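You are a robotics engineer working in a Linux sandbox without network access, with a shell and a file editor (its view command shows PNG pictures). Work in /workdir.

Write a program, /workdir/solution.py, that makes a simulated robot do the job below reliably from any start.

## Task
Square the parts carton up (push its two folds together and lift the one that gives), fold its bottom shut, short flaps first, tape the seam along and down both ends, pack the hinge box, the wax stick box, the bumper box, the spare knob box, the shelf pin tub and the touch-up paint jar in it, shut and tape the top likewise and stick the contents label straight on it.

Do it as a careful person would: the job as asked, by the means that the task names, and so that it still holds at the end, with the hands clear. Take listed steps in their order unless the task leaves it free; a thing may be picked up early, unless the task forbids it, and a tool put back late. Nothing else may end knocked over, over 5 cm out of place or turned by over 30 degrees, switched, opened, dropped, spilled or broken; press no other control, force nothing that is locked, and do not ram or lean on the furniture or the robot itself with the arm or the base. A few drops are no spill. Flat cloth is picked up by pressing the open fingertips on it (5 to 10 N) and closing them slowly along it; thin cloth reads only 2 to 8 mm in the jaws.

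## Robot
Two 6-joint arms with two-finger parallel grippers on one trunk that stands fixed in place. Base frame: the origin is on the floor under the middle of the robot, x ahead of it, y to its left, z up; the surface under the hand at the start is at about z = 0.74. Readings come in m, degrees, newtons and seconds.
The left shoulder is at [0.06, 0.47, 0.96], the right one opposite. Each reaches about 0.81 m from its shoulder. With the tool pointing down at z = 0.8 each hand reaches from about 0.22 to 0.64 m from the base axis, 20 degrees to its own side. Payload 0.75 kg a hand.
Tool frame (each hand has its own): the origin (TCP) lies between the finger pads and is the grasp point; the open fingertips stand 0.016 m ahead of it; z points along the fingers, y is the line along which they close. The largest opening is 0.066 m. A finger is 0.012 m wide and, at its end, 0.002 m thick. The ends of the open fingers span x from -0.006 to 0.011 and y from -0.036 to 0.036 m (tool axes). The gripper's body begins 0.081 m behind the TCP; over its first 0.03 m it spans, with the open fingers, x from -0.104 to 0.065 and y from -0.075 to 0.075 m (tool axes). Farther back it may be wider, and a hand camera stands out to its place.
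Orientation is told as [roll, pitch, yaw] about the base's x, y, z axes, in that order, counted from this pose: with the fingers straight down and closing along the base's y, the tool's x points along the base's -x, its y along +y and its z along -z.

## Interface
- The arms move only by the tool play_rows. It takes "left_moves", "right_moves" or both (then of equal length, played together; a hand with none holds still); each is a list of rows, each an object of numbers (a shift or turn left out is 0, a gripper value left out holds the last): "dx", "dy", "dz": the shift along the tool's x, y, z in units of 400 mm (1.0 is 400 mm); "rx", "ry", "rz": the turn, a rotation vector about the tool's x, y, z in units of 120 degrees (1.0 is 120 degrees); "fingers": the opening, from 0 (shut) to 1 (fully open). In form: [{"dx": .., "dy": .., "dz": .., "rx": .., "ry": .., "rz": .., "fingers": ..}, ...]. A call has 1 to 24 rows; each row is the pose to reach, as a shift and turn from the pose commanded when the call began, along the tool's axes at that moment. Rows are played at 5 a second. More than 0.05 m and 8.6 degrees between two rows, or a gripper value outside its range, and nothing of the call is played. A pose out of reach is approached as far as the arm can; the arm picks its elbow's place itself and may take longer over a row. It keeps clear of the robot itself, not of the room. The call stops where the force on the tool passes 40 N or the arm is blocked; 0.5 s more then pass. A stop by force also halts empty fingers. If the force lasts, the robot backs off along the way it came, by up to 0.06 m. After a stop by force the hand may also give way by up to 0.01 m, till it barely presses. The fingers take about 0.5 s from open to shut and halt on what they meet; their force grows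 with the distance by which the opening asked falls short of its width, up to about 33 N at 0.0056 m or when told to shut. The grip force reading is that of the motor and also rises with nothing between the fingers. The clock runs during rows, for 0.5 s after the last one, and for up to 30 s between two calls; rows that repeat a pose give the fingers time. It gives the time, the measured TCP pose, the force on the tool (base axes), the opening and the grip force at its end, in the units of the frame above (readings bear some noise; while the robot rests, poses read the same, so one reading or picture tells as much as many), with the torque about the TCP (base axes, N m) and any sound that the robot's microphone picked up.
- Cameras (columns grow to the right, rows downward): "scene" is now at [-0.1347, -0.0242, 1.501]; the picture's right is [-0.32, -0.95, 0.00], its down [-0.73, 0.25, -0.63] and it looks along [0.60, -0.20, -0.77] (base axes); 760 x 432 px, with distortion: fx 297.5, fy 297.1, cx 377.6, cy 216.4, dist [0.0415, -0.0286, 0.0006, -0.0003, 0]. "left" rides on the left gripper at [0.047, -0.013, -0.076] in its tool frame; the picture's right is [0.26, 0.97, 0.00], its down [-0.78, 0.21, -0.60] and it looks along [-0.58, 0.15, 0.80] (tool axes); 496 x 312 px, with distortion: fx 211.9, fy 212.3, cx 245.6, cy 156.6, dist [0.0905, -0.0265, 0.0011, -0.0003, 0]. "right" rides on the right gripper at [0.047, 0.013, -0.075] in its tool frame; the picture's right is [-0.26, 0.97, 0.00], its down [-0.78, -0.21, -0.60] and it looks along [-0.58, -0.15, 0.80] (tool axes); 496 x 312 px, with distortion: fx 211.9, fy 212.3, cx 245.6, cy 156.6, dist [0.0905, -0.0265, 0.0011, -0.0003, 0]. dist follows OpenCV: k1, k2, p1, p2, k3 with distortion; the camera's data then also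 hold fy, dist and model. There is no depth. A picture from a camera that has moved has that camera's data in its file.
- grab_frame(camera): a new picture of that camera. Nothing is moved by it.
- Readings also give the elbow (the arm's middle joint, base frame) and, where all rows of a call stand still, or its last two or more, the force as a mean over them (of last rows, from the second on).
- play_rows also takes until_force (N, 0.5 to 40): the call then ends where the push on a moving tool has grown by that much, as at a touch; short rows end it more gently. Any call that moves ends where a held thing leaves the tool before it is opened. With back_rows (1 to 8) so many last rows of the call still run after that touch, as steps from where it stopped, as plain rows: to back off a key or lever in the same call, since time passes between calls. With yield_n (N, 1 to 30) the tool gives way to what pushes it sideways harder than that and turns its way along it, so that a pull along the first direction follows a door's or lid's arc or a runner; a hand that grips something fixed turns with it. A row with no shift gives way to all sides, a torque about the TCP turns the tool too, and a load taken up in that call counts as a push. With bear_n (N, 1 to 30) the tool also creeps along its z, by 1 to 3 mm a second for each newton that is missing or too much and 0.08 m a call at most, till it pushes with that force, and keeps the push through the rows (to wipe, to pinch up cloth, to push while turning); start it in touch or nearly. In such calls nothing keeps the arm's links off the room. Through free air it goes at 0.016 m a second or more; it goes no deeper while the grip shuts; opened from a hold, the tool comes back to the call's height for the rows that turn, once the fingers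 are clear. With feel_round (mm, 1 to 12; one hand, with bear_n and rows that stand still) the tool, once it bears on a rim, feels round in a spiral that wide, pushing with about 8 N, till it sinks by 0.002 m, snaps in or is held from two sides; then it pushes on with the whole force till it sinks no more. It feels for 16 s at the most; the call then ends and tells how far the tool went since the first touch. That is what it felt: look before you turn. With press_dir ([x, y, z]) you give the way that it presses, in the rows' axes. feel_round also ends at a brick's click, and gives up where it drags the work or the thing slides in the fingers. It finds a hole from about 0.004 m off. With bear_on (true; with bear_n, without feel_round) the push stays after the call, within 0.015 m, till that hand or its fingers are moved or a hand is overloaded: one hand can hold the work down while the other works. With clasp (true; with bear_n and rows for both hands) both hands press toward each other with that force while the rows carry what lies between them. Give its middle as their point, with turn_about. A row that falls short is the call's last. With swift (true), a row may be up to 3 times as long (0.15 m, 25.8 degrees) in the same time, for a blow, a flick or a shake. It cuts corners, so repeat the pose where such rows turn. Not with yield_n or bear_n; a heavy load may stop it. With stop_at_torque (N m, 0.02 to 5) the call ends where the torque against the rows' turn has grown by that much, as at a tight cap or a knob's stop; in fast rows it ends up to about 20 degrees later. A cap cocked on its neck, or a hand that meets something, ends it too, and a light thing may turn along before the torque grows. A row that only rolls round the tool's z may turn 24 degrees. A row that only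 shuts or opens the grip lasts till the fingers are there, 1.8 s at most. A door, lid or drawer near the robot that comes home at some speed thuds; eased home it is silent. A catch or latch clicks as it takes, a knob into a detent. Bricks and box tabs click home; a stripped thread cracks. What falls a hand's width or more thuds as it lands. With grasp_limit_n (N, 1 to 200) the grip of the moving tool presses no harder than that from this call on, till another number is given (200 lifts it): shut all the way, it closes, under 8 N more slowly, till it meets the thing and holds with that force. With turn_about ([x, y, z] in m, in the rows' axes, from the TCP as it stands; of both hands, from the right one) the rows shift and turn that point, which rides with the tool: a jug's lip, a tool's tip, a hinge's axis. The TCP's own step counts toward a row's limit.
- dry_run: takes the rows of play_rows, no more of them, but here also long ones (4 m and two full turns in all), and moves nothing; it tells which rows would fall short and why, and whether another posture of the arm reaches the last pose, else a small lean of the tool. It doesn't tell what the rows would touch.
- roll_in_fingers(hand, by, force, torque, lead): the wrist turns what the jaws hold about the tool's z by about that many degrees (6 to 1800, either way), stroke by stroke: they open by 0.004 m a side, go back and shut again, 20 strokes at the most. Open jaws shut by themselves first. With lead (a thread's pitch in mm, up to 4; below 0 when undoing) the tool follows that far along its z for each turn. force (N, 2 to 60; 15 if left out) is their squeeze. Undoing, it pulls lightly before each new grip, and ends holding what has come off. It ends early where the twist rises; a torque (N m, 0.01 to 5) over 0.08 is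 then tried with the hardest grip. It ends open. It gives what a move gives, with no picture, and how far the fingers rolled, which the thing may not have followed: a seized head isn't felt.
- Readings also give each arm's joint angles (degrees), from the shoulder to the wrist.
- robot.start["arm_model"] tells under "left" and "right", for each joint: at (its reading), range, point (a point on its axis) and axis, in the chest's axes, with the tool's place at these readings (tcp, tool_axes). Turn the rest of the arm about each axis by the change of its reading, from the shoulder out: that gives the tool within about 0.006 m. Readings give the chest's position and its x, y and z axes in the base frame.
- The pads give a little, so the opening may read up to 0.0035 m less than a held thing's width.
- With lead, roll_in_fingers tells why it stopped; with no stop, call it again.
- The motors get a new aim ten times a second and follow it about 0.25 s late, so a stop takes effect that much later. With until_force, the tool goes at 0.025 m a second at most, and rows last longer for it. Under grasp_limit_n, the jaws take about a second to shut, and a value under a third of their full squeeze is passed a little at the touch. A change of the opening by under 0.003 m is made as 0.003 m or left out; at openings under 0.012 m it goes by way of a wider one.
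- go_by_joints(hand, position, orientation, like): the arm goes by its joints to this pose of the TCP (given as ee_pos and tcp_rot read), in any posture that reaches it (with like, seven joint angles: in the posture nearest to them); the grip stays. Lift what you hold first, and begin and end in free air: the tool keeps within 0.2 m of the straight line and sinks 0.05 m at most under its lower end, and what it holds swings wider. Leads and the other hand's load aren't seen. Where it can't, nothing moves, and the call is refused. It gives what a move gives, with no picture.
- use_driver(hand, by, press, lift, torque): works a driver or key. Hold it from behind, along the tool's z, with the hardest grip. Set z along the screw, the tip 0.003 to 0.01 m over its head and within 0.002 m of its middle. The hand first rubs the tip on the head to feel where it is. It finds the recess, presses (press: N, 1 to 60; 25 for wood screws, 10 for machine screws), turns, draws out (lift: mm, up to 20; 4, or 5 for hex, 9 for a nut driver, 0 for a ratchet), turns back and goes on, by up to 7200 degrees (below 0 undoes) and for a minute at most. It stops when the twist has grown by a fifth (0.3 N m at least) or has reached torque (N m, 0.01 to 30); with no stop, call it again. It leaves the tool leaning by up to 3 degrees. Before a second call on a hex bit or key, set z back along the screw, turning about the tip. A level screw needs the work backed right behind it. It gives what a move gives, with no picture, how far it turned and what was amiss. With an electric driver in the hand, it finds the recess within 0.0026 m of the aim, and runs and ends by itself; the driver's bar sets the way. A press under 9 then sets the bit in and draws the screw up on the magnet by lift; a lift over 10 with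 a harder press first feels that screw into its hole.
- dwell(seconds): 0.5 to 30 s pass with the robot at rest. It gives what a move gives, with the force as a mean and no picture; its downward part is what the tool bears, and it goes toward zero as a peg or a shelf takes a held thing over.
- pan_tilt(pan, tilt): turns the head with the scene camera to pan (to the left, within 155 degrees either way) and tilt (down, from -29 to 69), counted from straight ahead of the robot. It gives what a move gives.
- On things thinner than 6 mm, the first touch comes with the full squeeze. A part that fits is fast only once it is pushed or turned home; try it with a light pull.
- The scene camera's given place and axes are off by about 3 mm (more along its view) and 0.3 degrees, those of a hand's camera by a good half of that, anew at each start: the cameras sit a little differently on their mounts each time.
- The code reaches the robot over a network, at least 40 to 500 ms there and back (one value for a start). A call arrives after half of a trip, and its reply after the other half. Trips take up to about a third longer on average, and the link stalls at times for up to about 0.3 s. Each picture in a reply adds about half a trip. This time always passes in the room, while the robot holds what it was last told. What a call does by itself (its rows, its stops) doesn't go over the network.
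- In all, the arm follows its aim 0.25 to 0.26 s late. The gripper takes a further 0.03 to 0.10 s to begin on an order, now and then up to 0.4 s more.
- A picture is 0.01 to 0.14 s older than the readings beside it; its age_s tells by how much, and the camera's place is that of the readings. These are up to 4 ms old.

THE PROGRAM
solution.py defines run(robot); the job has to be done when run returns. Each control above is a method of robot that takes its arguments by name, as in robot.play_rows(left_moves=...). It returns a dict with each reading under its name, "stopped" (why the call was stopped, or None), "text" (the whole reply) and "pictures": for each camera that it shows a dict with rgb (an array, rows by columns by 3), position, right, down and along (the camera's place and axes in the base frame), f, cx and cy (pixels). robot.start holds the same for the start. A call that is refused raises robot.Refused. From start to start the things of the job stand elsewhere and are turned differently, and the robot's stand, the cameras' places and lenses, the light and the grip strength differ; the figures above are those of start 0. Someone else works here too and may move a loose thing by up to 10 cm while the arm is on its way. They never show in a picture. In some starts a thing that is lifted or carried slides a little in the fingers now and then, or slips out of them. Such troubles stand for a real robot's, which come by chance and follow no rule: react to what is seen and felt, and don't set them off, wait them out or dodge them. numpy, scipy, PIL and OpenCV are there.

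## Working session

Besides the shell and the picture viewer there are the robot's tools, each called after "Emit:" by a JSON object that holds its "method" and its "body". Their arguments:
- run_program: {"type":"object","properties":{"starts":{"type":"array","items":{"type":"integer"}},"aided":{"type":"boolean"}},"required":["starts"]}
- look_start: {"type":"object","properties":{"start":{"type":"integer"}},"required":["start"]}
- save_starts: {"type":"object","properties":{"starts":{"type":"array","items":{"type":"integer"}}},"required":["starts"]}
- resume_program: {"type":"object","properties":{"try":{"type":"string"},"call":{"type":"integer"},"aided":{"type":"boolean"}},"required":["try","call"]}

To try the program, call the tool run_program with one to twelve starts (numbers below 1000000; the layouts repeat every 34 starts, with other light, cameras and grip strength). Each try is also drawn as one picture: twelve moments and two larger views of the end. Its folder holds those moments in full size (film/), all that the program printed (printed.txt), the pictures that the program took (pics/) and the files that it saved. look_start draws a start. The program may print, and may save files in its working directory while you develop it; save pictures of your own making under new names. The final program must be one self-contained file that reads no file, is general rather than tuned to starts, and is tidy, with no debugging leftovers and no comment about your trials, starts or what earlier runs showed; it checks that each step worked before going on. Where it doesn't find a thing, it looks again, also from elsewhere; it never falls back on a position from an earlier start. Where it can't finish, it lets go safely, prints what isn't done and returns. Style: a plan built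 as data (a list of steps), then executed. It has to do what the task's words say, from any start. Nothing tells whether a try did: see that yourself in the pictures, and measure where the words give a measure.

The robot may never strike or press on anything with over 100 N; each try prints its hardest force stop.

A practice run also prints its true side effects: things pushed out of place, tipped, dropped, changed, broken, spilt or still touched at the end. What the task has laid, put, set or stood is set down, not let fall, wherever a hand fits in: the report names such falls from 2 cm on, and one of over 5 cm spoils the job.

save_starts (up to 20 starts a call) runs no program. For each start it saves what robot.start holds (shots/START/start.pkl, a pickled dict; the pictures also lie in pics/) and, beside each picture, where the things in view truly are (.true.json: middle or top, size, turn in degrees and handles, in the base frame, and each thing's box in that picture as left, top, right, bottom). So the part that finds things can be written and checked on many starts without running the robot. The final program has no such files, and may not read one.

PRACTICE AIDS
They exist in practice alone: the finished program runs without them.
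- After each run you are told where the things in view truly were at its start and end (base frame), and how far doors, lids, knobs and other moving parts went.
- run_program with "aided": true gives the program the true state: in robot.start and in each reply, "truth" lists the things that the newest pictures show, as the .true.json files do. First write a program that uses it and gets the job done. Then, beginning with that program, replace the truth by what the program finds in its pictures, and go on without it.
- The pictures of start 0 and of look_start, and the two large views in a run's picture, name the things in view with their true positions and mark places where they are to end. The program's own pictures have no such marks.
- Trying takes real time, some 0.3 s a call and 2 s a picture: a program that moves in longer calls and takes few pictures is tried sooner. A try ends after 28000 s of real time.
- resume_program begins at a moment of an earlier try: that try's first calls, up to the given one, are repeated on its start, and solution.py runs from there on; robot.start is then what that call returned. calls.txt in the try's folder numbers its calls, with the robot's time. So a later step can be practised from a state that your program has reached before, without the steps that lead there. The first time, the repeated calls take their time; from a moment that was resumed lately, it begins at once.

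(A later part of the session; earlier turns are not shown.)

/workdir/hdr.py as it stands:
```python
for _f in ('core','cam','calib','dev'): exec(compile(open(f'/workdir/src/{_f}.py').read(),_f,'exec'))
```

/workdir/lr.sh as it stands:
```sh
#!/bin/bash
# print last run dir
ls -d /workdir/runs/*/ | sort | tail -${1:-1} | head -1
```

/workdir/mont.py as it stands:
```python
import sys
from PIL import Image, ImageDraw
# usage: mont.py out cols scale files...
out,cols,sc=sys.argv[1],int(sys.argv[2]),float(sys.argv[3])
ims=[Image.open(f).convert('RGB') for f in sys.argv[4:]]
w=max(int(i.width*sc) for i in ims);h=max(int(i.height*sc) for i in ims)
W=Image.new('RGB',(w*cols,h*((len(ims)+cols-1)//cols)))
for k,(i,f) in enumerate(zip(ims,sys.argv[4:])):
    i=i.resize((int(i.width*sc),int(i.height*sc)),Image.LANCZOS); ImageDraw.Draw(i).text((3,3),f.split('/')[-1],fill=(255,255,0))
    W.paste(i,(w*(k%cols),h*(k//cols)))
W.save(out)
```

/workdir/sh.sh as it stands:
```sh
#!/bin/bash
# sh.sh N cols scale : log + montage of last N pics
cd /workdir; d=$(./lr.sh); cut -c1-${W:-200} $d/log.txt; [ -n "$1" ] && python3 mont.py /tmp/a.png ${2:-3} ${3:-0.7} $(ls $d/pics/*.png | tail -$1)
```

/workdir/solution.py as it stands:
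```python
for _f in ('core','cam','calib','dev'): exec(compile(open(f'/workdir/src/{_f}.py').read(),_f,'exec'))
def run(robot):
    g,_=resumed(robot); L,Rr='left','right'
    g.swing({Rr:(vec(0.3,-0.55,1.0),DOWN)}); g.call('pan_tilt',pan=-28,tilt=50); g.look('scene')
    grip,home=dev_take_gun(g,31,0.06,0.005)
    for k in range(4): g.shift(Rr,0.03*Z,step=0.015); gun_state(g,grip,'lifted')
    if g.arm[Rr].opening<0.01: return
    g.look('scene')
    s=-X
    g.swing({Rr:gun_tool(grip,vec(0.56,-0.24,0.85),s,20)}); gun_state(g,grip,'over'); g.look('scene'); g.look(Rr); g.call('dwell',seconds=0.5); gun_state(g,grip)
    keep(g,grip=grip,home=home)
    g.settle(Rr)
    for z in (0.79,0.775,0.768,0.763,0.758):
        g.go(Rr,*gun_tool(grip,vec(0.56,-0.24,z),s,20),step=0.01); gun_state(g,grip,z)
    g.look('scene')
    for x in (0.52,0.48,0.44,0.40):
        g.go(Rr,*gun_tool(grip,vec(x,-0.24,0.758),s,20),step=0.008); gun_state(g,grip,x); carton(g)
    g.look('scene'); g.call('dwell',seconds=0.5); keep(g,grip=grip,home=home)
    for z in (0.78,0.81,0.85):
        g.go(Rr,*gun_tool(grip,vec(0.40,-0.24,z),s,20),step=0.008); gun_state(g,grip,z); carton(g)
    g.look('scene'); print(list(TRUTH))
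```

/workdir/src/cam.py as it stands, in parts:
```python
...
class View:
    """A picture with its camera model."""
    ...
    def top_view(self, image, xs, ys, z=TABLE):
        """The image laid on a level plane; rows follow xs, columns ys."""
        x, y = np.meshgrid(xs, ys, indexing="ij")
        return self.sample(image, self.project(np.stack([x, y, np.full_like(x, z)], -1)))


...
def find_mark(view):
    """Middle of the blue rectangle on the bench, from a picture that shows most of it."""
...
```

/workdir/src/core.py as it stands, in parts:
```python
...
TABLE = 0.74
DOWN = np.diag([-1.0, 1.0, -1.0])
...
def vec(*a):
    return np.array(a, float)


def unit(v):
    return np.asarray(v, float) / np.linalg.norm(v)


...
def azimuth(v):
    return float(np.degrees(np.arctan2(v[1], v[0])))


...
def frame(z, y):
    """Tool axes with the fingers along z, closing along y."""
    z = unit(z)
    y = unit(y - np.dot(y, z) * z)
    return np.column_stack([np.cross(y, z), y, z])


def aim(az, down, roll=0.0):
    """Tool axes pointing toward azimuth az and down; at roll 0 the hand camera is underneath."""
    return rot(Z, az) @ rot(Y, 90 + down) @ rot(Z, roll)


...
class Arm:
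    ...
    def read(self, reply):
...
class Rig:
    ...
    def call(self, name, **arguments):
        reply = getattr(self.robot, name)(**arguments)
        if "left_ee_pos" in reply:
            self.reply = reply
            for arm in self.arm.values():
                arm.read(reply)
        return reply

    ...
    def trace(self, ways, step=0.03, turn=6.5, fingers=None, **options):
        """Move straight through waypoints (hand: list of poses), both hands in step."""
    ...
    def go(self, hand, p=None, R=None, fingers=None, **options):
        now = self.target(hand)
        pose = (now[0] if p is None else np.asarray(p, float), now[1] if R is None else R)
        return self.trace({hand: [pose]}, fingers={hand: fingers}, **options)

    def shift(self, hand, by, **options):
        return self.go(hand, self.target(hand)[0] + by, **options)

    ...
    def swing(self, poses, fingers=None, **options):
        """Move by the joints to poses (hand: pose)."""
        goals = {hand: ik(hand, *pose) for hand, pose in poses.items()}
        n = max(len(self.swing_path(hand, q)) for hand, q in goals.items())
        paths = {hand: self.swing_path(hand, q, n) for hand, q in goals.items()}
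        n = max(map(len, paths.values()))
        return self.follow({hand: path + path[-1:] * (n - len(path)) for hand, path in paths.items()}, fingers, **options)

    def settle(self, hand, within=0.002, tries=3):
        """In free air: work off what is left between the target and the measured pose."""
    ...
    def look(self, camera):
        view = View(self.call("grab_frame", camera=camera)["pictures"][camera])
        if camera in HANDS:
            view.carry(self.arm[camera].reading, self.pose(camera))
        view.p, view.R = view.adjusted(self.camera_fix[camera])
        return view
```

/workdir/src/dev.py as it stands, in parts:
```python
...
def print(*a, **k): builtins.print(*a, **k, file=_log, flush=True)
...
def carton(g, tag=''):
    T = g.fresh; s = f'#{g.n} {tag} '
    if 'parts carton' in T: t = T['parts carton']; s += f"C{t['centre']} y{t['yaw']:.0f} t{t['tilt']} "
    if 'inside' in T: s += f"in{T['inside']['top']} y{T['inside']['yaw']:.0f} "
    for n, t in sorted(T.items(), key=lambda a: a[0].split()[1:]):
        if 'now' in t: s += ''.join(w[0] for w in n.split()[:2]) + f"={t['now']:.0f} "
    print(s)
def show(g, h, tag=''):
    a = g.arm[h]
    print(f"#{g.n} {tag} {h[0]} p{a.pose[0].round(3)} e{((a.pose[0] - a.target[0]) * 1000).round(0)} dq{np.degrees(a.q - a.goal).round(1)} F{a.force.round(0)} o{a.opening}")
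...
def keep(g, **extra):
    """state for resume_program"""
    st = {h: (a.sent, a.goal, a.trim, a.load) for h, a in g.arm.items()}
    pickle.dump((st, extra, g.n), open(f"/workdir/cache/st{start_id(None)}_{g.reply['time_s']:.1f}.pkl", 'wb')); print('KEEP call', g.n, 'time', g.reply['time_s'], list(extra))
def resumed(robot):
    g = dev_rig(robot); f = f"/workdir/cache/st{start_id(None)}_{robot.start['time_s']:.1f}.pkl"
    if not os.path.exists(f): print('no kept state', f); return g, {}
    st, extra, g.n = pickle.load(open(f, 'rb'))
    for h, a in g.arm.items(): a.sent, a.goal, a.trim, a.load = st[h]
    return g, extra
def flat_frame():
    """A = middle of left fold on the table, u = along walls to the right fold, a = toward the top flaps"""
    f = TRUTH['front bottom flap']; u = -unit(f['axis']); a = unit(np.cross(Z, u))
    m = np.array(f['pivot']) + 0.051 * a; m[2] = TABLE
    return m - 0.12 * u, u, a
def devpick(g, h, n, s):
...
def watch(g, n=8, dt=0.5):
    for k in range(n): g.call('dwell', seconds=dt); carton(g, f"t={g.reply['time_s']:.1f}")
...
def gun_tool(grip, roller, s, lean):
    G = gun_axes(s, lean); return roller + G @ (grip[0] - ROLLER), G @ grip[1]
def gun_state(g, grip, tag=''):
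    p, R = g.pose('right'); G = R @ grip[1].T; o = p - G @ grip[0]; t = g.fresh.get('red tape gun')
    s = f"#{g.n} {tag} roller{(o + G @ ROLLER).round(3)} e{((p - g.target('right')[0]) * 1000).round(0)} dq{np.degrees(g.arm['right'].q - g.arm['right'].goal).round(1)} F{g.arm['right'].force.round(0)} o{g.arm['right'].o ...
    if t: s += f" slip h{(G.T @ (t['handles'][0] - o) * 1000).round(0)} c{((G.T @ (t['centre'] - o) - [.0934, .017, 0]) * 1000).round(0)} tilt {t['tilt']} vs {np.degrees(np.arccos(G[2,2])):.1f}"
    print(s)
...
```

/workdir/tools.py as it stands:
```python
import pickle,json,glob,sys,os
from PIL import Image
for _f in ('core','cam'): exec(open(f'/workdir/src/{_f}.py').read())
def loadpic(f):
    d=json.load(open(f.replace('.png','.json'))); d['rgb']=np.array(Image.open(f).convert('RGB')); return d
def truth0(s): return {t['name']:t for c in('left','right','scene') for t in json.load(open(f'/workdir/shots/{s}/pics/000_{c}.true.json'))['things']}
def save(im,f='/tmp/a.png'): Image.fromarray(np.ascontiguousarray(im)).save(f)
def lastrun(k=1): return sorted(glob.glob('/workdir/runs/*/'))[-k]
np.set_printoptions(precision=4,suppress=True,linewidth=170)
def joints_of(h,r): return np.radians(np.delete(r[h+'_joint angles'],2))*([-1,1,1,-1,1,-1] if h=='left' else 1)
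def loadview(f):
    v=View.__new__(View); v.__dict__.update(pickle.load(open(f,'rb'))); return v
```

Emit:
{"method": "resume_program", "body": {"try": "009_start0", "call": 85, "aided": true}}

```text
start 0: the program ran to its end; ended at 202 s after 38 calls; force stops 0; side effects: spares tape gun is still touched; picture: runs/018_start0/film.png
truly, at the start (base frame, m): hinge box middle [0.308, 0.049, 0.76], turned 97.0 degrees; parts carton inside top [0.425, -0.26, 0.828], turned -90.0 degrees; wax stick box middle [0.345, -0.045, 0.751], turned -89.0 degrees; bumper box middle [0.424, 0.112, 0.75], turned 159.0 degrees; spare knob box middle [0.42, -0.045, 0.76], turned -89.0 degrees; shelf pin tub middle [0.502, 0.003, 0.757], turned 146.0 degrees; touch-up paint jar middle [0.414, 0.019, 0.761], turned -159.0 degrees; contents label middle [0.59, 0.005, 0.815], turned -90.0 degrees; parts carton front bottom flap middle [0.376, -0.26, 0.742], turned to 0.0 degrees (shut 90.0, open 0.0); parts carton left bottom flap middle [0.38, -0.225, 0.749], turned to 0.0 degrees (shut 90.0, open 0.0); parts carton back bottom flap middle [0.376, -0.43, 0.752], turned to 0.0 degrees (shut 90.0, open 0.0); parts carton left wall middle [0.47, -0.225, 0.749], turned to 2.0 degrees (shut 90.0, open 0.0); parts carton back wall middle [0.47, -0.43, 0.752], turned to 178.0 degrees (shut 90.0, open 0.0); parts carton left top flap middle [0.56, -0.225, 0.749], turned to 0.0 degrees (shut 90.0, open 0.0); parts carton front top flap middle [0.564, -0.26, 0.742], turned to 0.0 degrees (shut 90.0, open 0.0); parts carton back top flap middle [0.564, -0.43, 0.752], turned to 0.0 degrees (shut 90.0, open 0.0)
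truly, at the end (base frame, m): parts carton middle [0.47, -0.26, 0.742], turned -90.0 degrees; hinge box middle [0.359, 0.058, 0.76], turned 95.0 degrees; parts carton inside top [0.425, -0.26, 0.828], turned -90.0 degrees; wax stick box middle [0.393, 0.407, 0.751], turned 1.0 degrees; bumper box middle [0.358, 0.311, 0.75], turned -179.0 degrees; spare knob box middle [0.355, 0.499, 0.76], turned 0.0 degrees; shelf pin tub middle [0.456, 0.499, 0.757], turned -165.0 degrees; touch-up paint jar middle [0.446, 0.31, 0.761], turned -106.0 degrees; contents label middle [0.59, 0.005, 0.815], turned -90.0 degrees; red tape gun middle [0.396, -0.239, 0.997], turned 4.0 degrees; parts carton left bottom flap middle [0.38, -0.225, 0.748], turned to 0.3 degrees (shut 90.0, open 0.0); parts carton front bottom flap middle [0.376, -0.26, 0.742], turned to 0.0 degrees (shut 90.0, open 0.0); green light lead middle [0.396, 0.22, 0.743]; parts carton left wall middle [0.47, -0.225, 0.749], turned to 2.0 degrees (shut 90.0, open 0.0); green plug middle [0.506, 0.172, 0.747], turned -90.0 degrees; parts carton back bottom flap middle [0.376, -0.43, 0.752], turned to 0.0 degrees (shut 90.0, open 0.0)
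truly, parts that move: parts carton front bottom flap turns from 90 (shut) to 0 (open) degrees: 0 at the start, 0 to 0 on the way, 0 at the end; parts carton left bottom flap turns from 90 (shut) to 0 (open) degrees: 0 at the start, 0 to 0.3 on the way, 0.3 at the end; parts carton back bottom flap turns from 90 (shut) to 0 (open) degrees: 0 at the start, 0 to 0 on the way, 0 at the end; parts carton left wall turns from 90 (shut) to 0 (open) degrees: 2 at the start, 2 to 2 on the way, 2 at the end; parts carton back wall turns from 90 (shut) to 0 (open) degrees: 178 at the start, 178 to 178 on the way, 178 at the end; parts carton left top flap turns from 90 (shut) to 0 (open) degrees: 0 at the start, 0 to 0.4 on the way, 0.3 at the end; parts carton front top flap turns from 90 (shut) to 0 (open) degrees: 0 at the start, 0 to 0 on the way, 0 at the end; parts carton back top flap turns from 90 (shut) to 0 (open) degrees: 0 at the start, 0 to 0 on the way, 0 at the end
```

```bash
cd /workdir && ./sh.sh 6 3 0.7 | sed 's/ dq\[[^]]*\]//'
```

```text
grip 0.0218
#96  roller[ 0.645 -0.707  0.772] e[0. 1. 3.] F[ 1. -2. -0.] o0.0218 slip h[-0.  1. -2.] c[-0.  1. -3.] tilt 0 vs 0.2
#97 lifted roller[ 0.645 -0.707  0.796] e[-0.  1. -3.] F[ 2. -3. -8.] o0.0218 slip h[ 0.  1. -2.] c[ 0.  1. -3.] tilt 1 vs 0.6
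#98 lifted roller[ 0.647 -0.708  0.828] e[ 2. -0. -2.] F[ 5. -4. -6.] o0.0218 slip h[ 0.  0. -2.] c[ 0.  0. -3.] tilt 1 vs 0.5
#99 lifted roller[ 0.647 -0.708  0.858] e[ 2. -1. -1.] F[ 3. -2. -7.] o0.0218 slip h[ 0.  1. -1.] c[ 0.  1. -3.] tilt 1 vs 0.5
#100 lifted roller[ 0.645 -0.708  0.889] e[ 0. -0.  0.] F[-3.  2. -8.] o0.0218 slip h[ 0.  0. -1.] c[-0.  0. -3.] tilt 2 vs 0.4
#102 over roller[ 0.563 -0.241  0.856] e[ 2. -0.  6.] F[-1. -0. -4.] o0.0218 slip h[ 3. -3.  1.] c[ 4. -3. -1.] tilt 91 vs 90.0
#105  roller[ 0.563 -0.241  0.856] e[ 2. -0.  6.] F[-1.  0. -4.] o0.0218 slip h[ 3. -3.  1.] c[ 4. -3. -1.] tilt 91 vs 90.0
KEEP call 105 time 177.6 ['grip', 'home']
#108 0.79 roller[ 0.561 -0.241  0.791] e[ 0. -0.  1.] F[ 1.  1. -3.] o0.0218 slip h[ 3. -4.  1.] c[ 3. -3. -2.] tilt 91 vs 89.9
#109 0.775 roller[ 0.559 -0.241  0.775] e[-0.  0.  0.] F[-4. -1. -5.] o0.0218 slip h[ 3. -4.  0.] c[ 3. -3. -2.] tilt 91 vs 89.7
#110 0.768 roller[ 0.561 -0.24   0.77 ] e[0. 1. 2.] F[-3. -1. -4.] o0.0218 slip h[ 3. -4.  1.] c[ 3. -3. -2.] tilt 91 vs 89.8
#111 0.763 roller[ 0.561 -0.24   0.765] e[0. 1. 2.] F[ 0. -0. -3.] o0.0218 slip h[ 3. -4.  1.] c[ 3. -4. -1.] tilt 91 vs 89.8
#112 0.758 roller[ 0.564 -0.238  0.764] e[0. 1. 6.] F[ 0.  1. -1.] o0.0218 slip h[ 3. -4.  1.] c[ 4. -4. -2.] tilt 91 vs 90.2
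#114 0.52 roller[ 0.526 -0.238  0.764] e[1. 1. 6.] F[6. 0. 0.] o0.0218 slip h[ 3. -4.  1.] c[ 3. -4. -2.] tilt 91 vs 90.1
#114  C[0.47, -0.26, 0.742] y-90 t0 in[0.425, -0.26, 0.828] y-90 lb=0 fb=-0 lt=0 ft=0 lw=2 bw=178 
#115 0.48 roller[ 0.487 -0.238  0.764] e[3. 1. 6.] F[ 6. -0.  1.] o0.0218 slip h[ 3. -4.  0.] c[ 3. -4. -2.] tilt 92 vs 90.5
#115  C[0.47, -0.26, 0.742] y-90 t0 in[0.425, -0.26, 0.828] y-90 lb=0 fb=0 lt=0 ft=0 lw=2 bw=178 
#116 0.44 roller[ 0.447 -0.239  0.764] e[3. 0. 5.] F[ 3. -0.  2.] o0.0218 slip h[ 3. -3.  0.] c[ 3. -3. -2.] tilt 91 vs 90.2
#116  C[0.47, -0.26, 0.742] y-90 t0 in[0.425, -0.26, 0.828] y-90 lb=0 fb=0 bb=0 lt=0 ft=0 lw=2 
#117 0.4 roller[ 0.406 -0.237  0.764] e[1. 2. 5.] F[ 1. -0.  2.] o0.0218 slip h[ 3. -4.  0.] c[ 3. -4. -2.] tilt 91 vs 90.3
#117  C[0.47, -0.26, 0.742] y-90 t0 in[0.425, -0.26, 0.828] y-90 lb=0 fb=0 bb=0 lt=0 ft=0 lw=2 
KEEP call 119 time 196.3 ['grip', 'home']
#120 0.78 roller[ 0.397 -0.241  0.777] e[-2. -1. -3.] F[ 2.  2. -7.] o0.0218 slip h[ 3. -3.  0.] c[ 3. -4. -2.] tilt 91 vs 89.7
#120  C[0.47, -0.26, 0.742] y-90 t0 in[0.425, -0.26, 0.828] y-90 lb=0 fb=0 bb=0 lt=0 ft=0 lw=2 
#121 0.81 roller[ 0.398 -0.242  0.807] e[-1. -1. -3.] F[ 1.  2. -4.] o0.0218 slip h[ 3. -3.  1.] c[ 3. -4. -2.] tilt 91 vs 89.6
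#121  C[0.47, -0.26, 0.742] y-90 t0 in[0.425, -0.26, 0.828] y-90 lb=0 fb=0 bb=0 lt=0 lw=2 
#122 0.85 roller[ 0.397 -0.241  0.847] e[-1. -1. -2.] F[-4.  0. -8.] o0.0218 slip h[ 3. -3.  1.] c[ 3. -3. -2.] tilt 91 vs 89.9
#122  C[0.47, -0.26, 0.742] y-90 t0 in[0.425, -0.26, 0.828] y-90 lb=0 fb=0 bb=0 lw=2 
['parts carton', 'hinge box', 'inside', 'wax stick box', 'bumper box', 'spare knob box', 'shelf pin tub', 'touch-up paint jar', 'contents label', 'back bottom flap', 'back wall', 'green light lead', '
```

View /tmp/a.png

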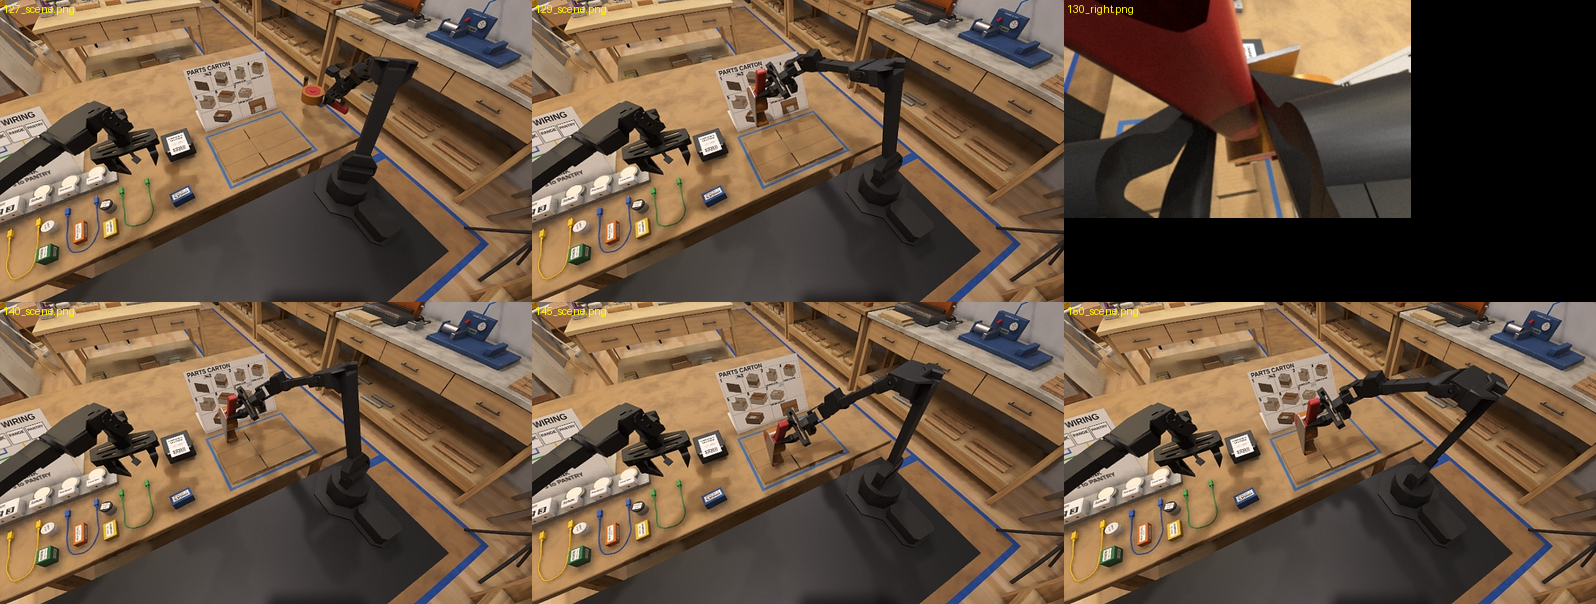

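```bash
cd /workdir && cat > crop.py <<'E'
"""crop.py x0 y0 x1 y1 scale cols files... -> /tmp/a.png"""
import sys
from PIL import Image, ImageDraw
x0,y0,x1,y1=map(int,sys.argv[1:5]); s=float(sys.argv[5]); c=int(sys.argv[6]); fs=sys.argv[7:]
w,h=int((x1-x0)*s),int((y1-y0)*s); o=Image.new('RGB',(w*min(c,len(fs)),h*((len(fs)+c-1)//c)))
for i,f in enumerate(fs):
    im=Image.open(f).convert('RGB').crop((x0,y0,x1,y1)).resize((w,h),Image.BICUBIC); ImageDraw.Draw(im).text((2,2),f.split('/')[-1],fill='yellow'); o.paste(im,(i%c*w,i//c*h))
o.save('/tmp/a.png')
E
d=$(./lr.sh); python3 crop.py 290 110 450 260 3 3 $(ls $d/pics/*.png | tail -3)
```

```text
(no output)
```

View /tmp/a.png

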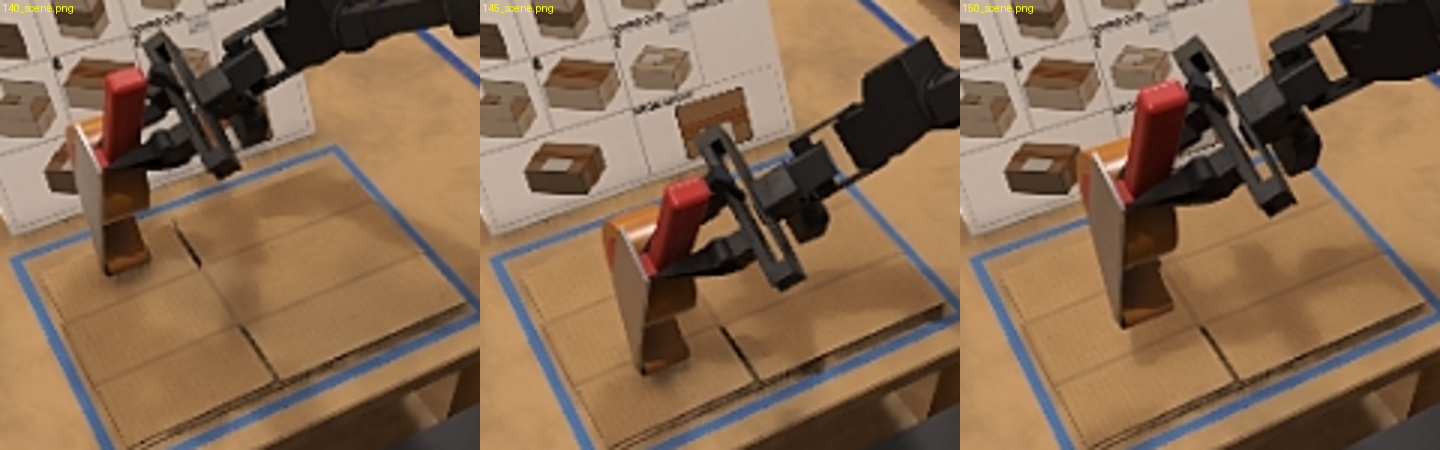

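```bash
cd /workdir && cat hdr.py - > solution.py <<'E'
def run(robot):
    g,x=resumed(robot); L,Rr='left','right'; grip=x['grip']; s=-X; g.look('scene')
    for y,lean,z in ((-0.22,0,0.748),(-0.28,45,0.752),(-0.35,-25,0.754)):
        g.go(Rr,*gun_tool(grip,vec(0.50,y,0.79),s,lean)); g.settle(Rr)
        g.go(Rr,*gun_tool(grip,vec(0.50,y,z),s,lean),step=0.008); gun_state(g,grip,lean); g.call('dwell',seconds=1.5)
        g.go(Rr,*gun_tool(grip,vec(0.42,y,z),s,lean),step=0.008); gun_state(g,grip); carton(g)
        g.go(Rr,*gun_tool(grip,vec(0.42,y,0.82),s,lean),step=0.008); gun_state(g,grip); carton(g); g.look('scene')
E
```

```text
(no output)
```

Emit:
{"method": "resume_program", "body": {"try": "018_start0", "call": 105, "aided": true}}

```text
start 0: the program ran to its end; ended at 219 s after 22 calls; force stops 0; side effects: spares tape gun is still touched; picture: runs/019_start0/film.png
truly, at the start (base frame, m): hinge box middle [0.308, 0.049, 0.76], turned 97.0 degrees; parts carton inside top [0.425, -0.26, 0.828], turned -90.0 degrees; wax stick box middle [0.345, -0.045, 0.751], turned -89.0 degrees; bumper box middle [0.424, 0.112, 0.75], turned 159.0 degrees; spare knob box middle [0.42, -0.045, 0.76], turned -89.0 degrees; shelf pin tub middle [0.502, 0.003, 0.757], turned 146.0 degrees; touch-up paint jar middle [0.414, 0.019, 0.761], turned -159.0 degrees; contents label middle [0.59, 0.005, 0.815], turned -90.0 degrees; parts carton front bottom flap middle [0.376, -0.26, 0.742], turned to 0.0 degrees (shut 90.0, open 0.0); parts carton left bottom flap middle [0.38, -0.225, 0.749], turned to 0.0 degrees (shut 90.0, open 0.0); parts carton back bottom flap middle [0.376, -0.43, 0.752], turned to 0.0 degrees (shut 90.0, open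 0.0); parts carton left wall middle [0.47, -0.225, 0.749], turned to 2.0 degrees (shut 90.0, open 0.0); parts carton back wall middle [0.47, -0.43, 0.752], turned to 178.0 degrees (shut 90.0, open 0.0); parts carton left top flap middle [0.56, -0.225, 0.749], turned to 0.0 degrees (shut 90.0, open 0.0); parts carton front top flap middle [0.564, -0.26, 0.742], turned to 0.0 degrees (shut 90.0, open 0.0); parts carton back top flap middle [0.564, -0.43, 0.752], turned to 0.0 degrees (shut 90.0, open 0.0)
truly, at the end (base frame, m): parts carton middle [0.468, -0.26, 0.742], turned -90.0 degrees; hinge box middle [0.359, 0.058, 0.76], turned 95.0 degrees; parts carton inside top [0.423, -0.26, 0.828], turned -90.0 degrees; wax stick box middle [0.393, 0.407, 0.751], turned 1.0 degrees; bumper box middle [0.358, 0.311, 0.75], turned -179.0 degrees; spare knob box middle [0.355, 0.499, 0.76], turned 0.0 degrees; shelf pin tub middle [0.456, 0.499, 0.757], turned -165.0 degrees; touch-up paint jar middle [0.446, 0.31, 0.761], turned -106.0 degrees; contents label middle [0.59, 0.005, 0.815], turned -90.0 degrees; red tape gun middle [0.521, -0.347, 0.916], turned 180.0 degrees; parts carton back top flap middle [0.561, -0.431, 0.752], turned to 0.0 degrees (shut 90.0, open 0.0); parts carton back wall middle [0.467, -0.43, 0.752], turned to 178.0 degrees (shut 90.0, open 0.0); parts carton front top flap middle [0.562, -0.261, 0.742], turned to 0.1 degrees (shut 90.0, open 0.0); parts carton left top flap middle [0.558, -0.226, 0.749], turned to 0.0 degrees (shut 90.0, open 0.0); parts carton left wall middle [0.468, -0.225, 0.749], turned to 2.0 degrees (shut 90.0, open 0.0); parts carton back bottom flap middle [0.374, -0.43, 0.751], turned to 0.2 degrees (shut 90.0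, open 0.0)
truly, parts that move: parts carton front bottom flap turns from 90 (shut) to 0 (open) degrees: 0 at the start, 0 to 0.1 on the way, 0.1 at the end; parts carton left bottom flap turns from 90 (shut) to 0 (open) degrees: 0 at the start, 0 to 0.2 on the way, 0.2 at the end; parts carton back bottom flap turns from 90 (shut) to 0 (open) degrees: 0 at the start, 0 to 0.2 on the way, 0.2 at the end; parts carton left wall turns from 90 (shut) to 0 (open) degrees: 2 at the start, 2 to 2 on the way, 2 at the end; parts carton back wall turns from 90 (shut) to 0 (open) degrees: 178 at the start, 178 to 178 on the way, 178 at the end; parts carton left top flap turns from 90 (shut) to 0 (open) degrees: 0 at the start, 0 to 0 on the way, 0 at the end; parts carton front top flap turns from 90 (shut) to 0 (open) degrees: 0 at the start, 0 to 0.1 on the way, 0.1 at the end; parts carton back top flap turns from 90 (shut) to 0 (open) degrees: 0 at the start, 0 to 0 on the way, 0 at the end
```

```bash
cd /workdir && ./sh.sh | sed 's/ dq\[[^]]*\]//'; d=$(./lr.sh); python3 crop.py 290 110 450 260 3 3 $(ls $d/pics/*.png | tail -3)
```

```text
#109 0 roller[ 0.505 -0.212  0.766] e[ 5.  3. 18.] F[6. 1. 7.] o0.0218 slip h[ 6. -3.  1.] c[ 7. -4. -3.] tilt 94 vs 91.5
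#111  roller[ 0.43  -0.211  0.766] e[ 7.  4. 18.] F[2. 1. 7.] o0.0218 slip h[ 7. -3.  1.] c[ 7. -4. -2.] tilt 94 vs 91.6
#111  C[0.47, -0.26, 0.742] y-90 t0 in[0.425, -0.26, 0.828] y-90 lb=0 fb=0 lt=0 ft=0 lw=2 bw=178 
#112  roller[ 0.418 -0.22   0.816] e[ 0.  1. -4.] F[ 2.  1. -7.] o0.0218 slip h[ 7. -3.  2.] c[ 7. -4. -2.] tilt 92 vs 89.8
#112  C[0.47, -0.26, 0.742] y-90 t0 in[0.425, -0.26, 0.828] y-90 lb=0 fb=0 lt=0 ft=0 lw=2 
#116 45 roller[ 0.508 -0.279  0.765] e[1. 1. 8.] F[-4.  0.  1.] o0.0218 slip h[ 3. -3.  0.] c[ 2. -2. -3.] tilt 91 vs 89.7
#118  roller[ 0.429 -0.277  0.764] e[2. 2. 7.] F[-0.  1.  3.] o0.0218 slip h[ 3. -3.  1.] c[ 2. -2. -2.] tilt 91 vs 89.5
#118  C[0.47, -0.26, 0.742] y-90 t0 in[0.425, -0.26, 0.828] y-90 fb=0 lb=0 bb=0 lw=2 bw=178 
#119  roller[ 0.421 -0.28   0.819] e[ 2.  0. -1.] F[ 0.  2. -4.] o0.0218 slip h[ 3. -3.  1.] c[ 3. -2. -2.] tilt 91 vs 90.0
#119  C[0.47, -0.26, 0.742] y-90 t0 in[0.425, -0.26, 0.828] y-90 lb=0 fb=0 bb=0 lw=2 bw=178 
#123 -25 roller[ 0.502 -0.343  0.768] e[ 2.  2. 14.] F[17. -0.  6.] o0.0218 slip h[ 7. -2. -2.] c[ 8. -4. -2.] tilt 91 vs 91.3
#125  roller[ 0.42  -0.345  0.765] e[ 1.  1. 11.] F[ 1. -1.  5.] o0.0218 slip h[ 8. -2. -1.] c[ 8. -4. -1.] tilt 90 vs 90.7
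#125  C[0.468, -0.26, 0.742] y-90 t0 in[0.424, -0.26, 0.828] y-90 bb=0 fb=0 bt=0 lt=0 bw=178 lw=2 
#126  roller[ 0.418 -0.348  0.814] e[-0.  2. -8.] F[ 8. -2. -5.] o0.0218 slip h[ 8. -2. -1.] c[ 7. -3. -1.] tilt 90 vs 90.3
#126  C[0.468, -0.26, 0.742] y-90 t0 in[0.423, -0.26, 0.828] y-90 bb=0 fb=0 bt=0 lt=0 bw=178 lw=2 
```

View /tmp/a.png

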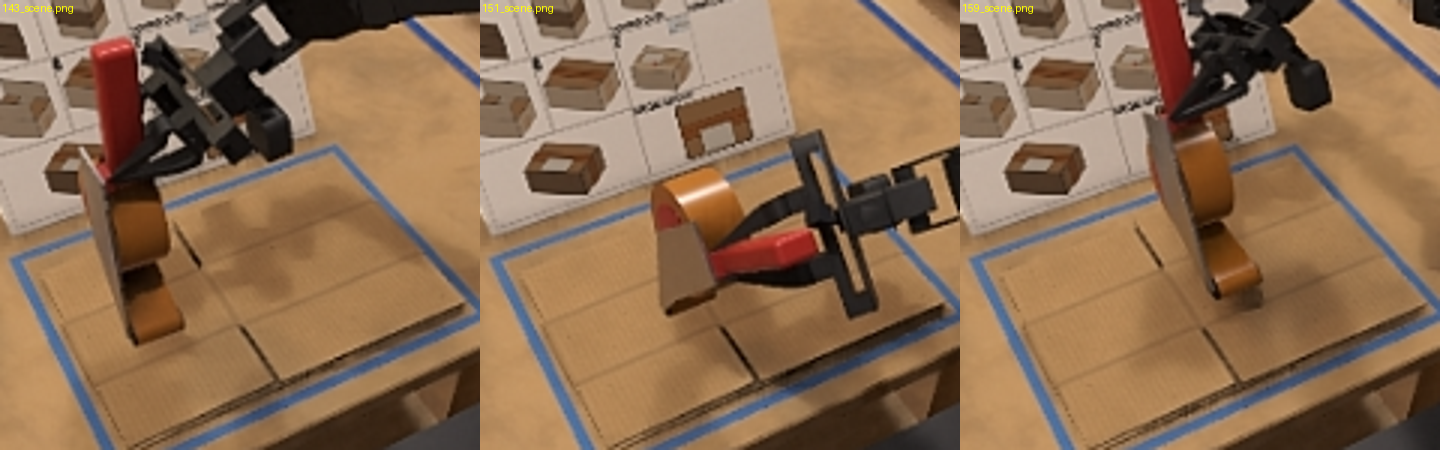

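```bash
cd /workdir
cat > /tmp/t.py <<'E'
exec(open('/workdir/tools.py').read())
ims=[]
for s in range(20):
    T=truth0(s); v=View(loadpic(f'/workdir/shots/{s}/pics/000_scene.png'))
    try: m=find_mark(v).round(2)
    except Trouble: m=None
    f=lambda n:(np.round(T[n]['centre'][:2],2).tolist(),T[n]['yaw']) if n in T else None
    print(s,m,'lab',f('contents label'),'feed',f('label feeder'),'gun',f('red tape gun'),'cart',f('parts carton inside') if 0 else (T.get('parts carton inside',{}).get('top'),T.get('parts carton inside',{}).get('yaw')))
    xs=np.arange(0.85,0.15,-0.003); ys=np.arange(0.4,-0.9,-0.003); im=v.top_view(v.rgb,xs,ys).copy(); cv2.putText(im,str(s),(2,14),0,0.5,(255,255,0)); ims.append(im)
save(np.vstack([np.hstack(ims[i:i+4]) for i in range(0,20,4)]))
E
python3 /tmp/t.py
```

```text
0 [ 0.48 -0.34] lab ([0.59, 0.0], -90.0) feed None gun None cart ([0.425, -0.26, 0.828], -90.0)
1 [ 0.49 -0.34] lab ([0.59, 0.08], -89.0) feed None gun None cart ([0.427, -0.329, 0.828], -62.0)
2 [ 0.44 -0.38] lab ([0.55, 0.02], -109.0) feed None gun None cart ([0.349, -0.364, 0.828], -68.0)
3 [ 0.48 -0.3 ] lab ([0.58, 0.07], -94.0) feed None gun None cart ([0.405, -0.262, 0.828], -81.0)
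4 [ 0.48 -0.39] lab ([0.59, -0.04], -90.0) feed None gun None cart ([0.425, -0.31, 0.828], -90.0)
5 [ 0.48 -0.34] lab ([0.52, -0.04], -107.0) feed None gun None cart ([0.391, -0.276, 0.828], -98.0)
6 [ 0.47 -0.34] lab ([0.5, 0.02], -95.0) feed ([0.53, 0.02], -95.0) gun None cart ([0.488, -0.267, 0.828], -110.0)
7 [ 0.47 -0.24] lab ([0.6, 0.05], -88.0) feed None gun None cart ([0.476, -0.187, 0.828], -102.0)
8 [ 0.48 -0.35] lab ([0.59, 0.01], -86.0) feed None gun None cart ([0.426, -0.276, 0.828], -86.0)
9 [ 0.47 -0.24] lab ([0.64, 0.09], -102.0) feed None gun None cart ([0.427, -0.209, 0.828], -64.0)
10 [ 0.48 -0.34] lab ([0.63, 0.04], -108.0) feed None gun None cart ([0.425, -0.266, 0.828], -88.0)
11 [ 0.47 -0.24] lab ([0.64, 0.09], -108.0) feed None gun None cart ([0.421, -0.196, 0.828], -68.0)
12 [ 0.48 -0.34] lab ([0.59, 0.07], -91.0) feed None gun None cart ([0.419, -0.261, 0.828], -91.0)
13 [ 0.47 -0.35] lab ([0.59, 0.0], -90.0) feed None gun None cart ([0.425, -0.26, 0.828], -90.0)
14 [ 0.49 -0.35] lab ([0.59, 0.05], -94.0) feed None gun None cart ([0.391, -0.297, 0.828], -95.0)
15 [ 0.48 -0.25] lab ([0.59, 0.1], -90.0) feed None gun None cart ([0.425, -0.16, 0.828], -90.0)
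16 [ 0.47 -0.35] lab ([0.56, 0.01], -89.0) feed None gun None cart ([0.413, -0.291, 0.828], -77.0)
17 [ 0.48 -0.34] lab ([0.6, 0.03], -79.0) feed ([0.62, 0.03], -79.0) gun None cart ([0.466, -0.269, 0.828], -112.0)
18 [ 0.44 -0.44] lab ([0.57, -0.14], -99.0) feed None gun None cart ([0.322, -0.35, 0.828], -85.0)
19 [ 0.48 -0.24] lab ([0.6, 0.06], -80.0) feed ([0.62, 0.06], -80.0) gun None cart ([0.364, -0.162, 0.828], -89.0)
```

View /tmp/a.png

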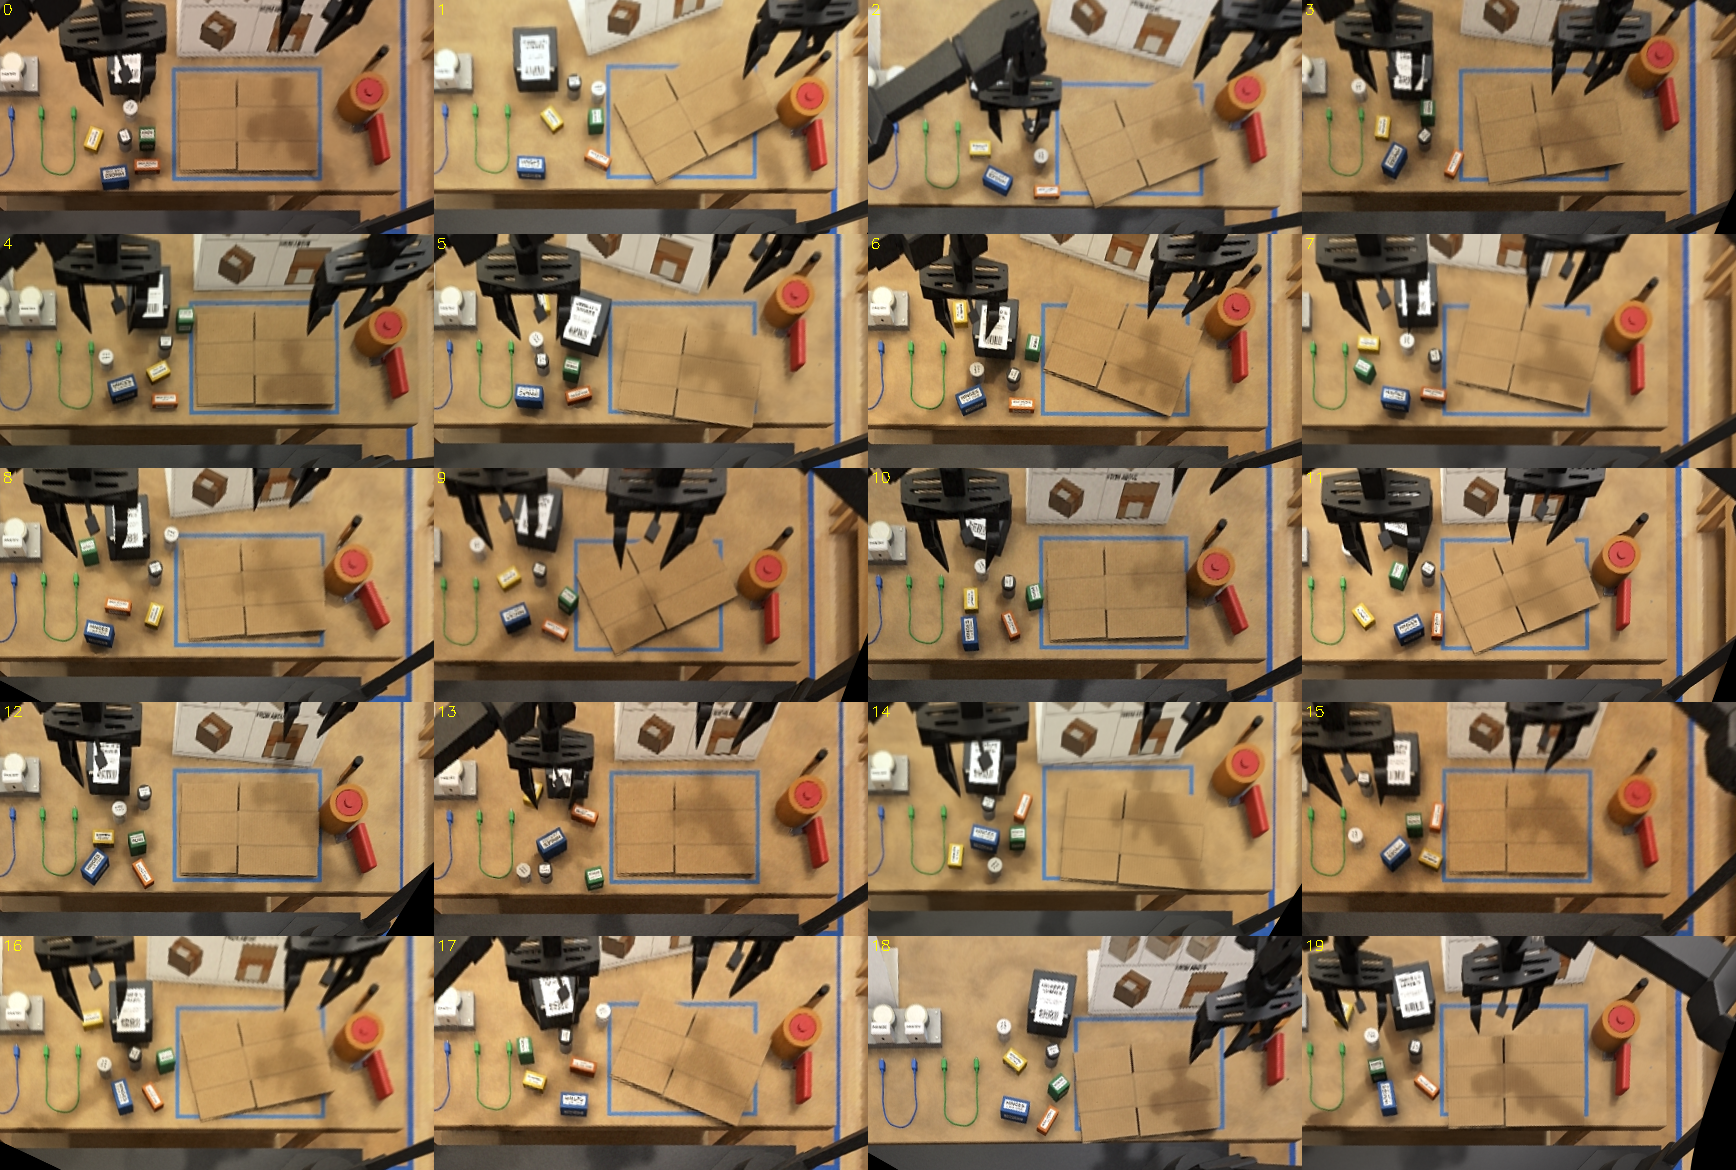

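```bash
cd /workdir && cat >> src/dev.py <<'E'
def tip(p, R): return p - 0.016 * R[:, 2], R
def fork(u, down, side=1):
    z = -np.cos(np.radians(down)) * u - np.sin(np.radians(down)) * Z
    n = np.cross(np.cross(z, Z), z); return frame(z, side * n), unit(n)
def box_truth(g):
    """centre, u (left->right wall), a (bottom->top), m (front->back wall) from whatever is in view"""
    T = g.fresh; th = np.radians(next((T[n]['now'] if n != 'back wall' else 180 - T[n]['now'] for n in ('left wall', 'right wall', 'back wall') if n in T), 90))
    e = 0.1725 * vec(np.cos(th), 0, np.sin(th)); P, Q = [], []
    mid = {'front': -e / 2, 'back': e / 2, 'left': vec(-0.1225, 0, 0), 'right': vec(0.1225, 0, 0)}
    for n, t in T.items():
        w = n.split()
        if n == 'parts carton': P.append(mid['front']); Q.append(t['centre'])
        elif w[-1] == 'wall': P.append(mid[w[0]]); Q.append(t['centre'])
        elif w[-1] == 'flap': P.append(mid[w[0]] + vec(0, (0.051 if w[0] in ('front', 'back') else 0.047) * (1 if w[1] == 'top' else -1), 0)); Q.append(t['pivot'])
    P, Q = np.array(P), np.array(Q); r, res = Rotation.align_vectors(Q - Q.mean(0), P - P.mean(0)); R = r.as_matrix()
    c = Q.mean(0) - R @ P.mean(0); print(f'   box c{c.round(3)} u{R[:,0].round(2)} a{R[:,1].round(2)} th{np.degrees(th):.0f} n{len(P)} res{res*1000:.1f}')
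    return c, R[:, 0], R[:, 1], R[:, 2]
E
cat hdr.py - > solution.py <<'E'
def run(robot):
    g,_=resumed(robot); g.call('pan_tilt',pan=-22,tilt=55); g.look('scene'); L,Rr='left','right'
    devpick(g,L,'hinge box',(0.42,0.22))
    g.swing({L:(vec(0.35,0.2,1.0),DOWN)}); g.look('scene')
    A,u,a=flat_frame(); R=aim(90,80); p=A+0.15*u+0.012*Z
    g.swing({Rr:tip(p+0.07*Z,R)},{Rr:1}); g.settle(Rr); g.go(Rr,*tip(p-0.004*Z,R),step=0.015); show(g,Rr,'press')
    g.shift(Rr,vec(0.39,-0.10,TABLE)-A,step=0.012); show(g,Rr,'dragged'); carton(g); g.shift(Rr,0.08*Z)
    g.look('scene'); A,u,a=flat_frame(); print(A,u,a); g.call('dwell',seconds=0.5); keep(g)
    B=A+0.243*u; RL=aim(azimuth(u)+10,42); RR,n=fork(u,58)
    PL=A+0.004*Z-0.002*u
    def lower(th,s,push):
        e=np.cos(np.radians(th))*u+np.sin(np.radians(th))*Z
        return B+0.004*Z+(0.172-s)*e-push*u
    def hand(pt): return pt+0.033*n-0.016*RR[:,2],RR
    p0=A+0.412*u+0.003*Z
    g.swing({L:tip(PL-0.02*u+0.06*Z,RL),Rr:hand(p0+0.02*u+0.06*Z)},{L:0,Rr:1}); g.settle(L); g.settle(Rr)
    g.trace({L:[tip(PL-0.02*u,RL)],Rr:[hand(p0+0.02*u)]},step=0.015); show(g,L); show(g,Rr); carton(g)
    g.trace({L:[tip(PL+0.005*u,RL)],Rr:[hand(p0-0.012*u)]},step=0.006); show(g,L); show(g,Rr); carton(g); g.look('scene')
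    for th in (10,20,35,50,65,78):
        e=np.cos(np.radians(th))*u+np.sin(np.radians(th))*Z
        g.go(Rr,*hand(B+0.172*e+0.008*RR[:,2]-0.012*u*(th<60)),step=0.01); show(g,Rr,th); carton(g)
    g.look('scene'); g.shift(L,-0.05*u+0.02*Z); g.shift(L,-0.12*u+0.1*Z); carton(g,'stop gone')
    def nest(th,pre):
        e=np.cos(np.radians(th))*u+np.sin(np.radians(th))*Z
        s=0.066*n[2]/e[2]
        return hand(B+0.002*Z+(0.175-s)*e+0.002*np.cross(a,e)*np.sign(np.cross(a,e)@u)-pre*Z)
    for th in (85,95,105,115,125,136):
        g.go(Rr,*nest(th,0.004),step=0.01); show(g,Rr,th); carton(g)
    g.look('scene'); watch(g,1)
    for th in (120,100,85):
        g.go(Rr,*nest(th,-0.004),step=0.02); carton(g,th)
    g.shift(Rr,0.03*u+0.05*Z); watch(g,2); g.look('scene'); box_truth(g); [print(t) for t in g.fresh.values() if 'carton' in t['name']]; g.call('dwell',seconds=0.5); keep(g)
E
python3 mock.py 2>&1 | tail -3
```

```text
  File "core", line 299, in trace
  File "core", line 227, in joints_along
<run_path>.OutOfReach: the left arm's joints cannot follow to [ 0.468 -0.11   0.755]
```

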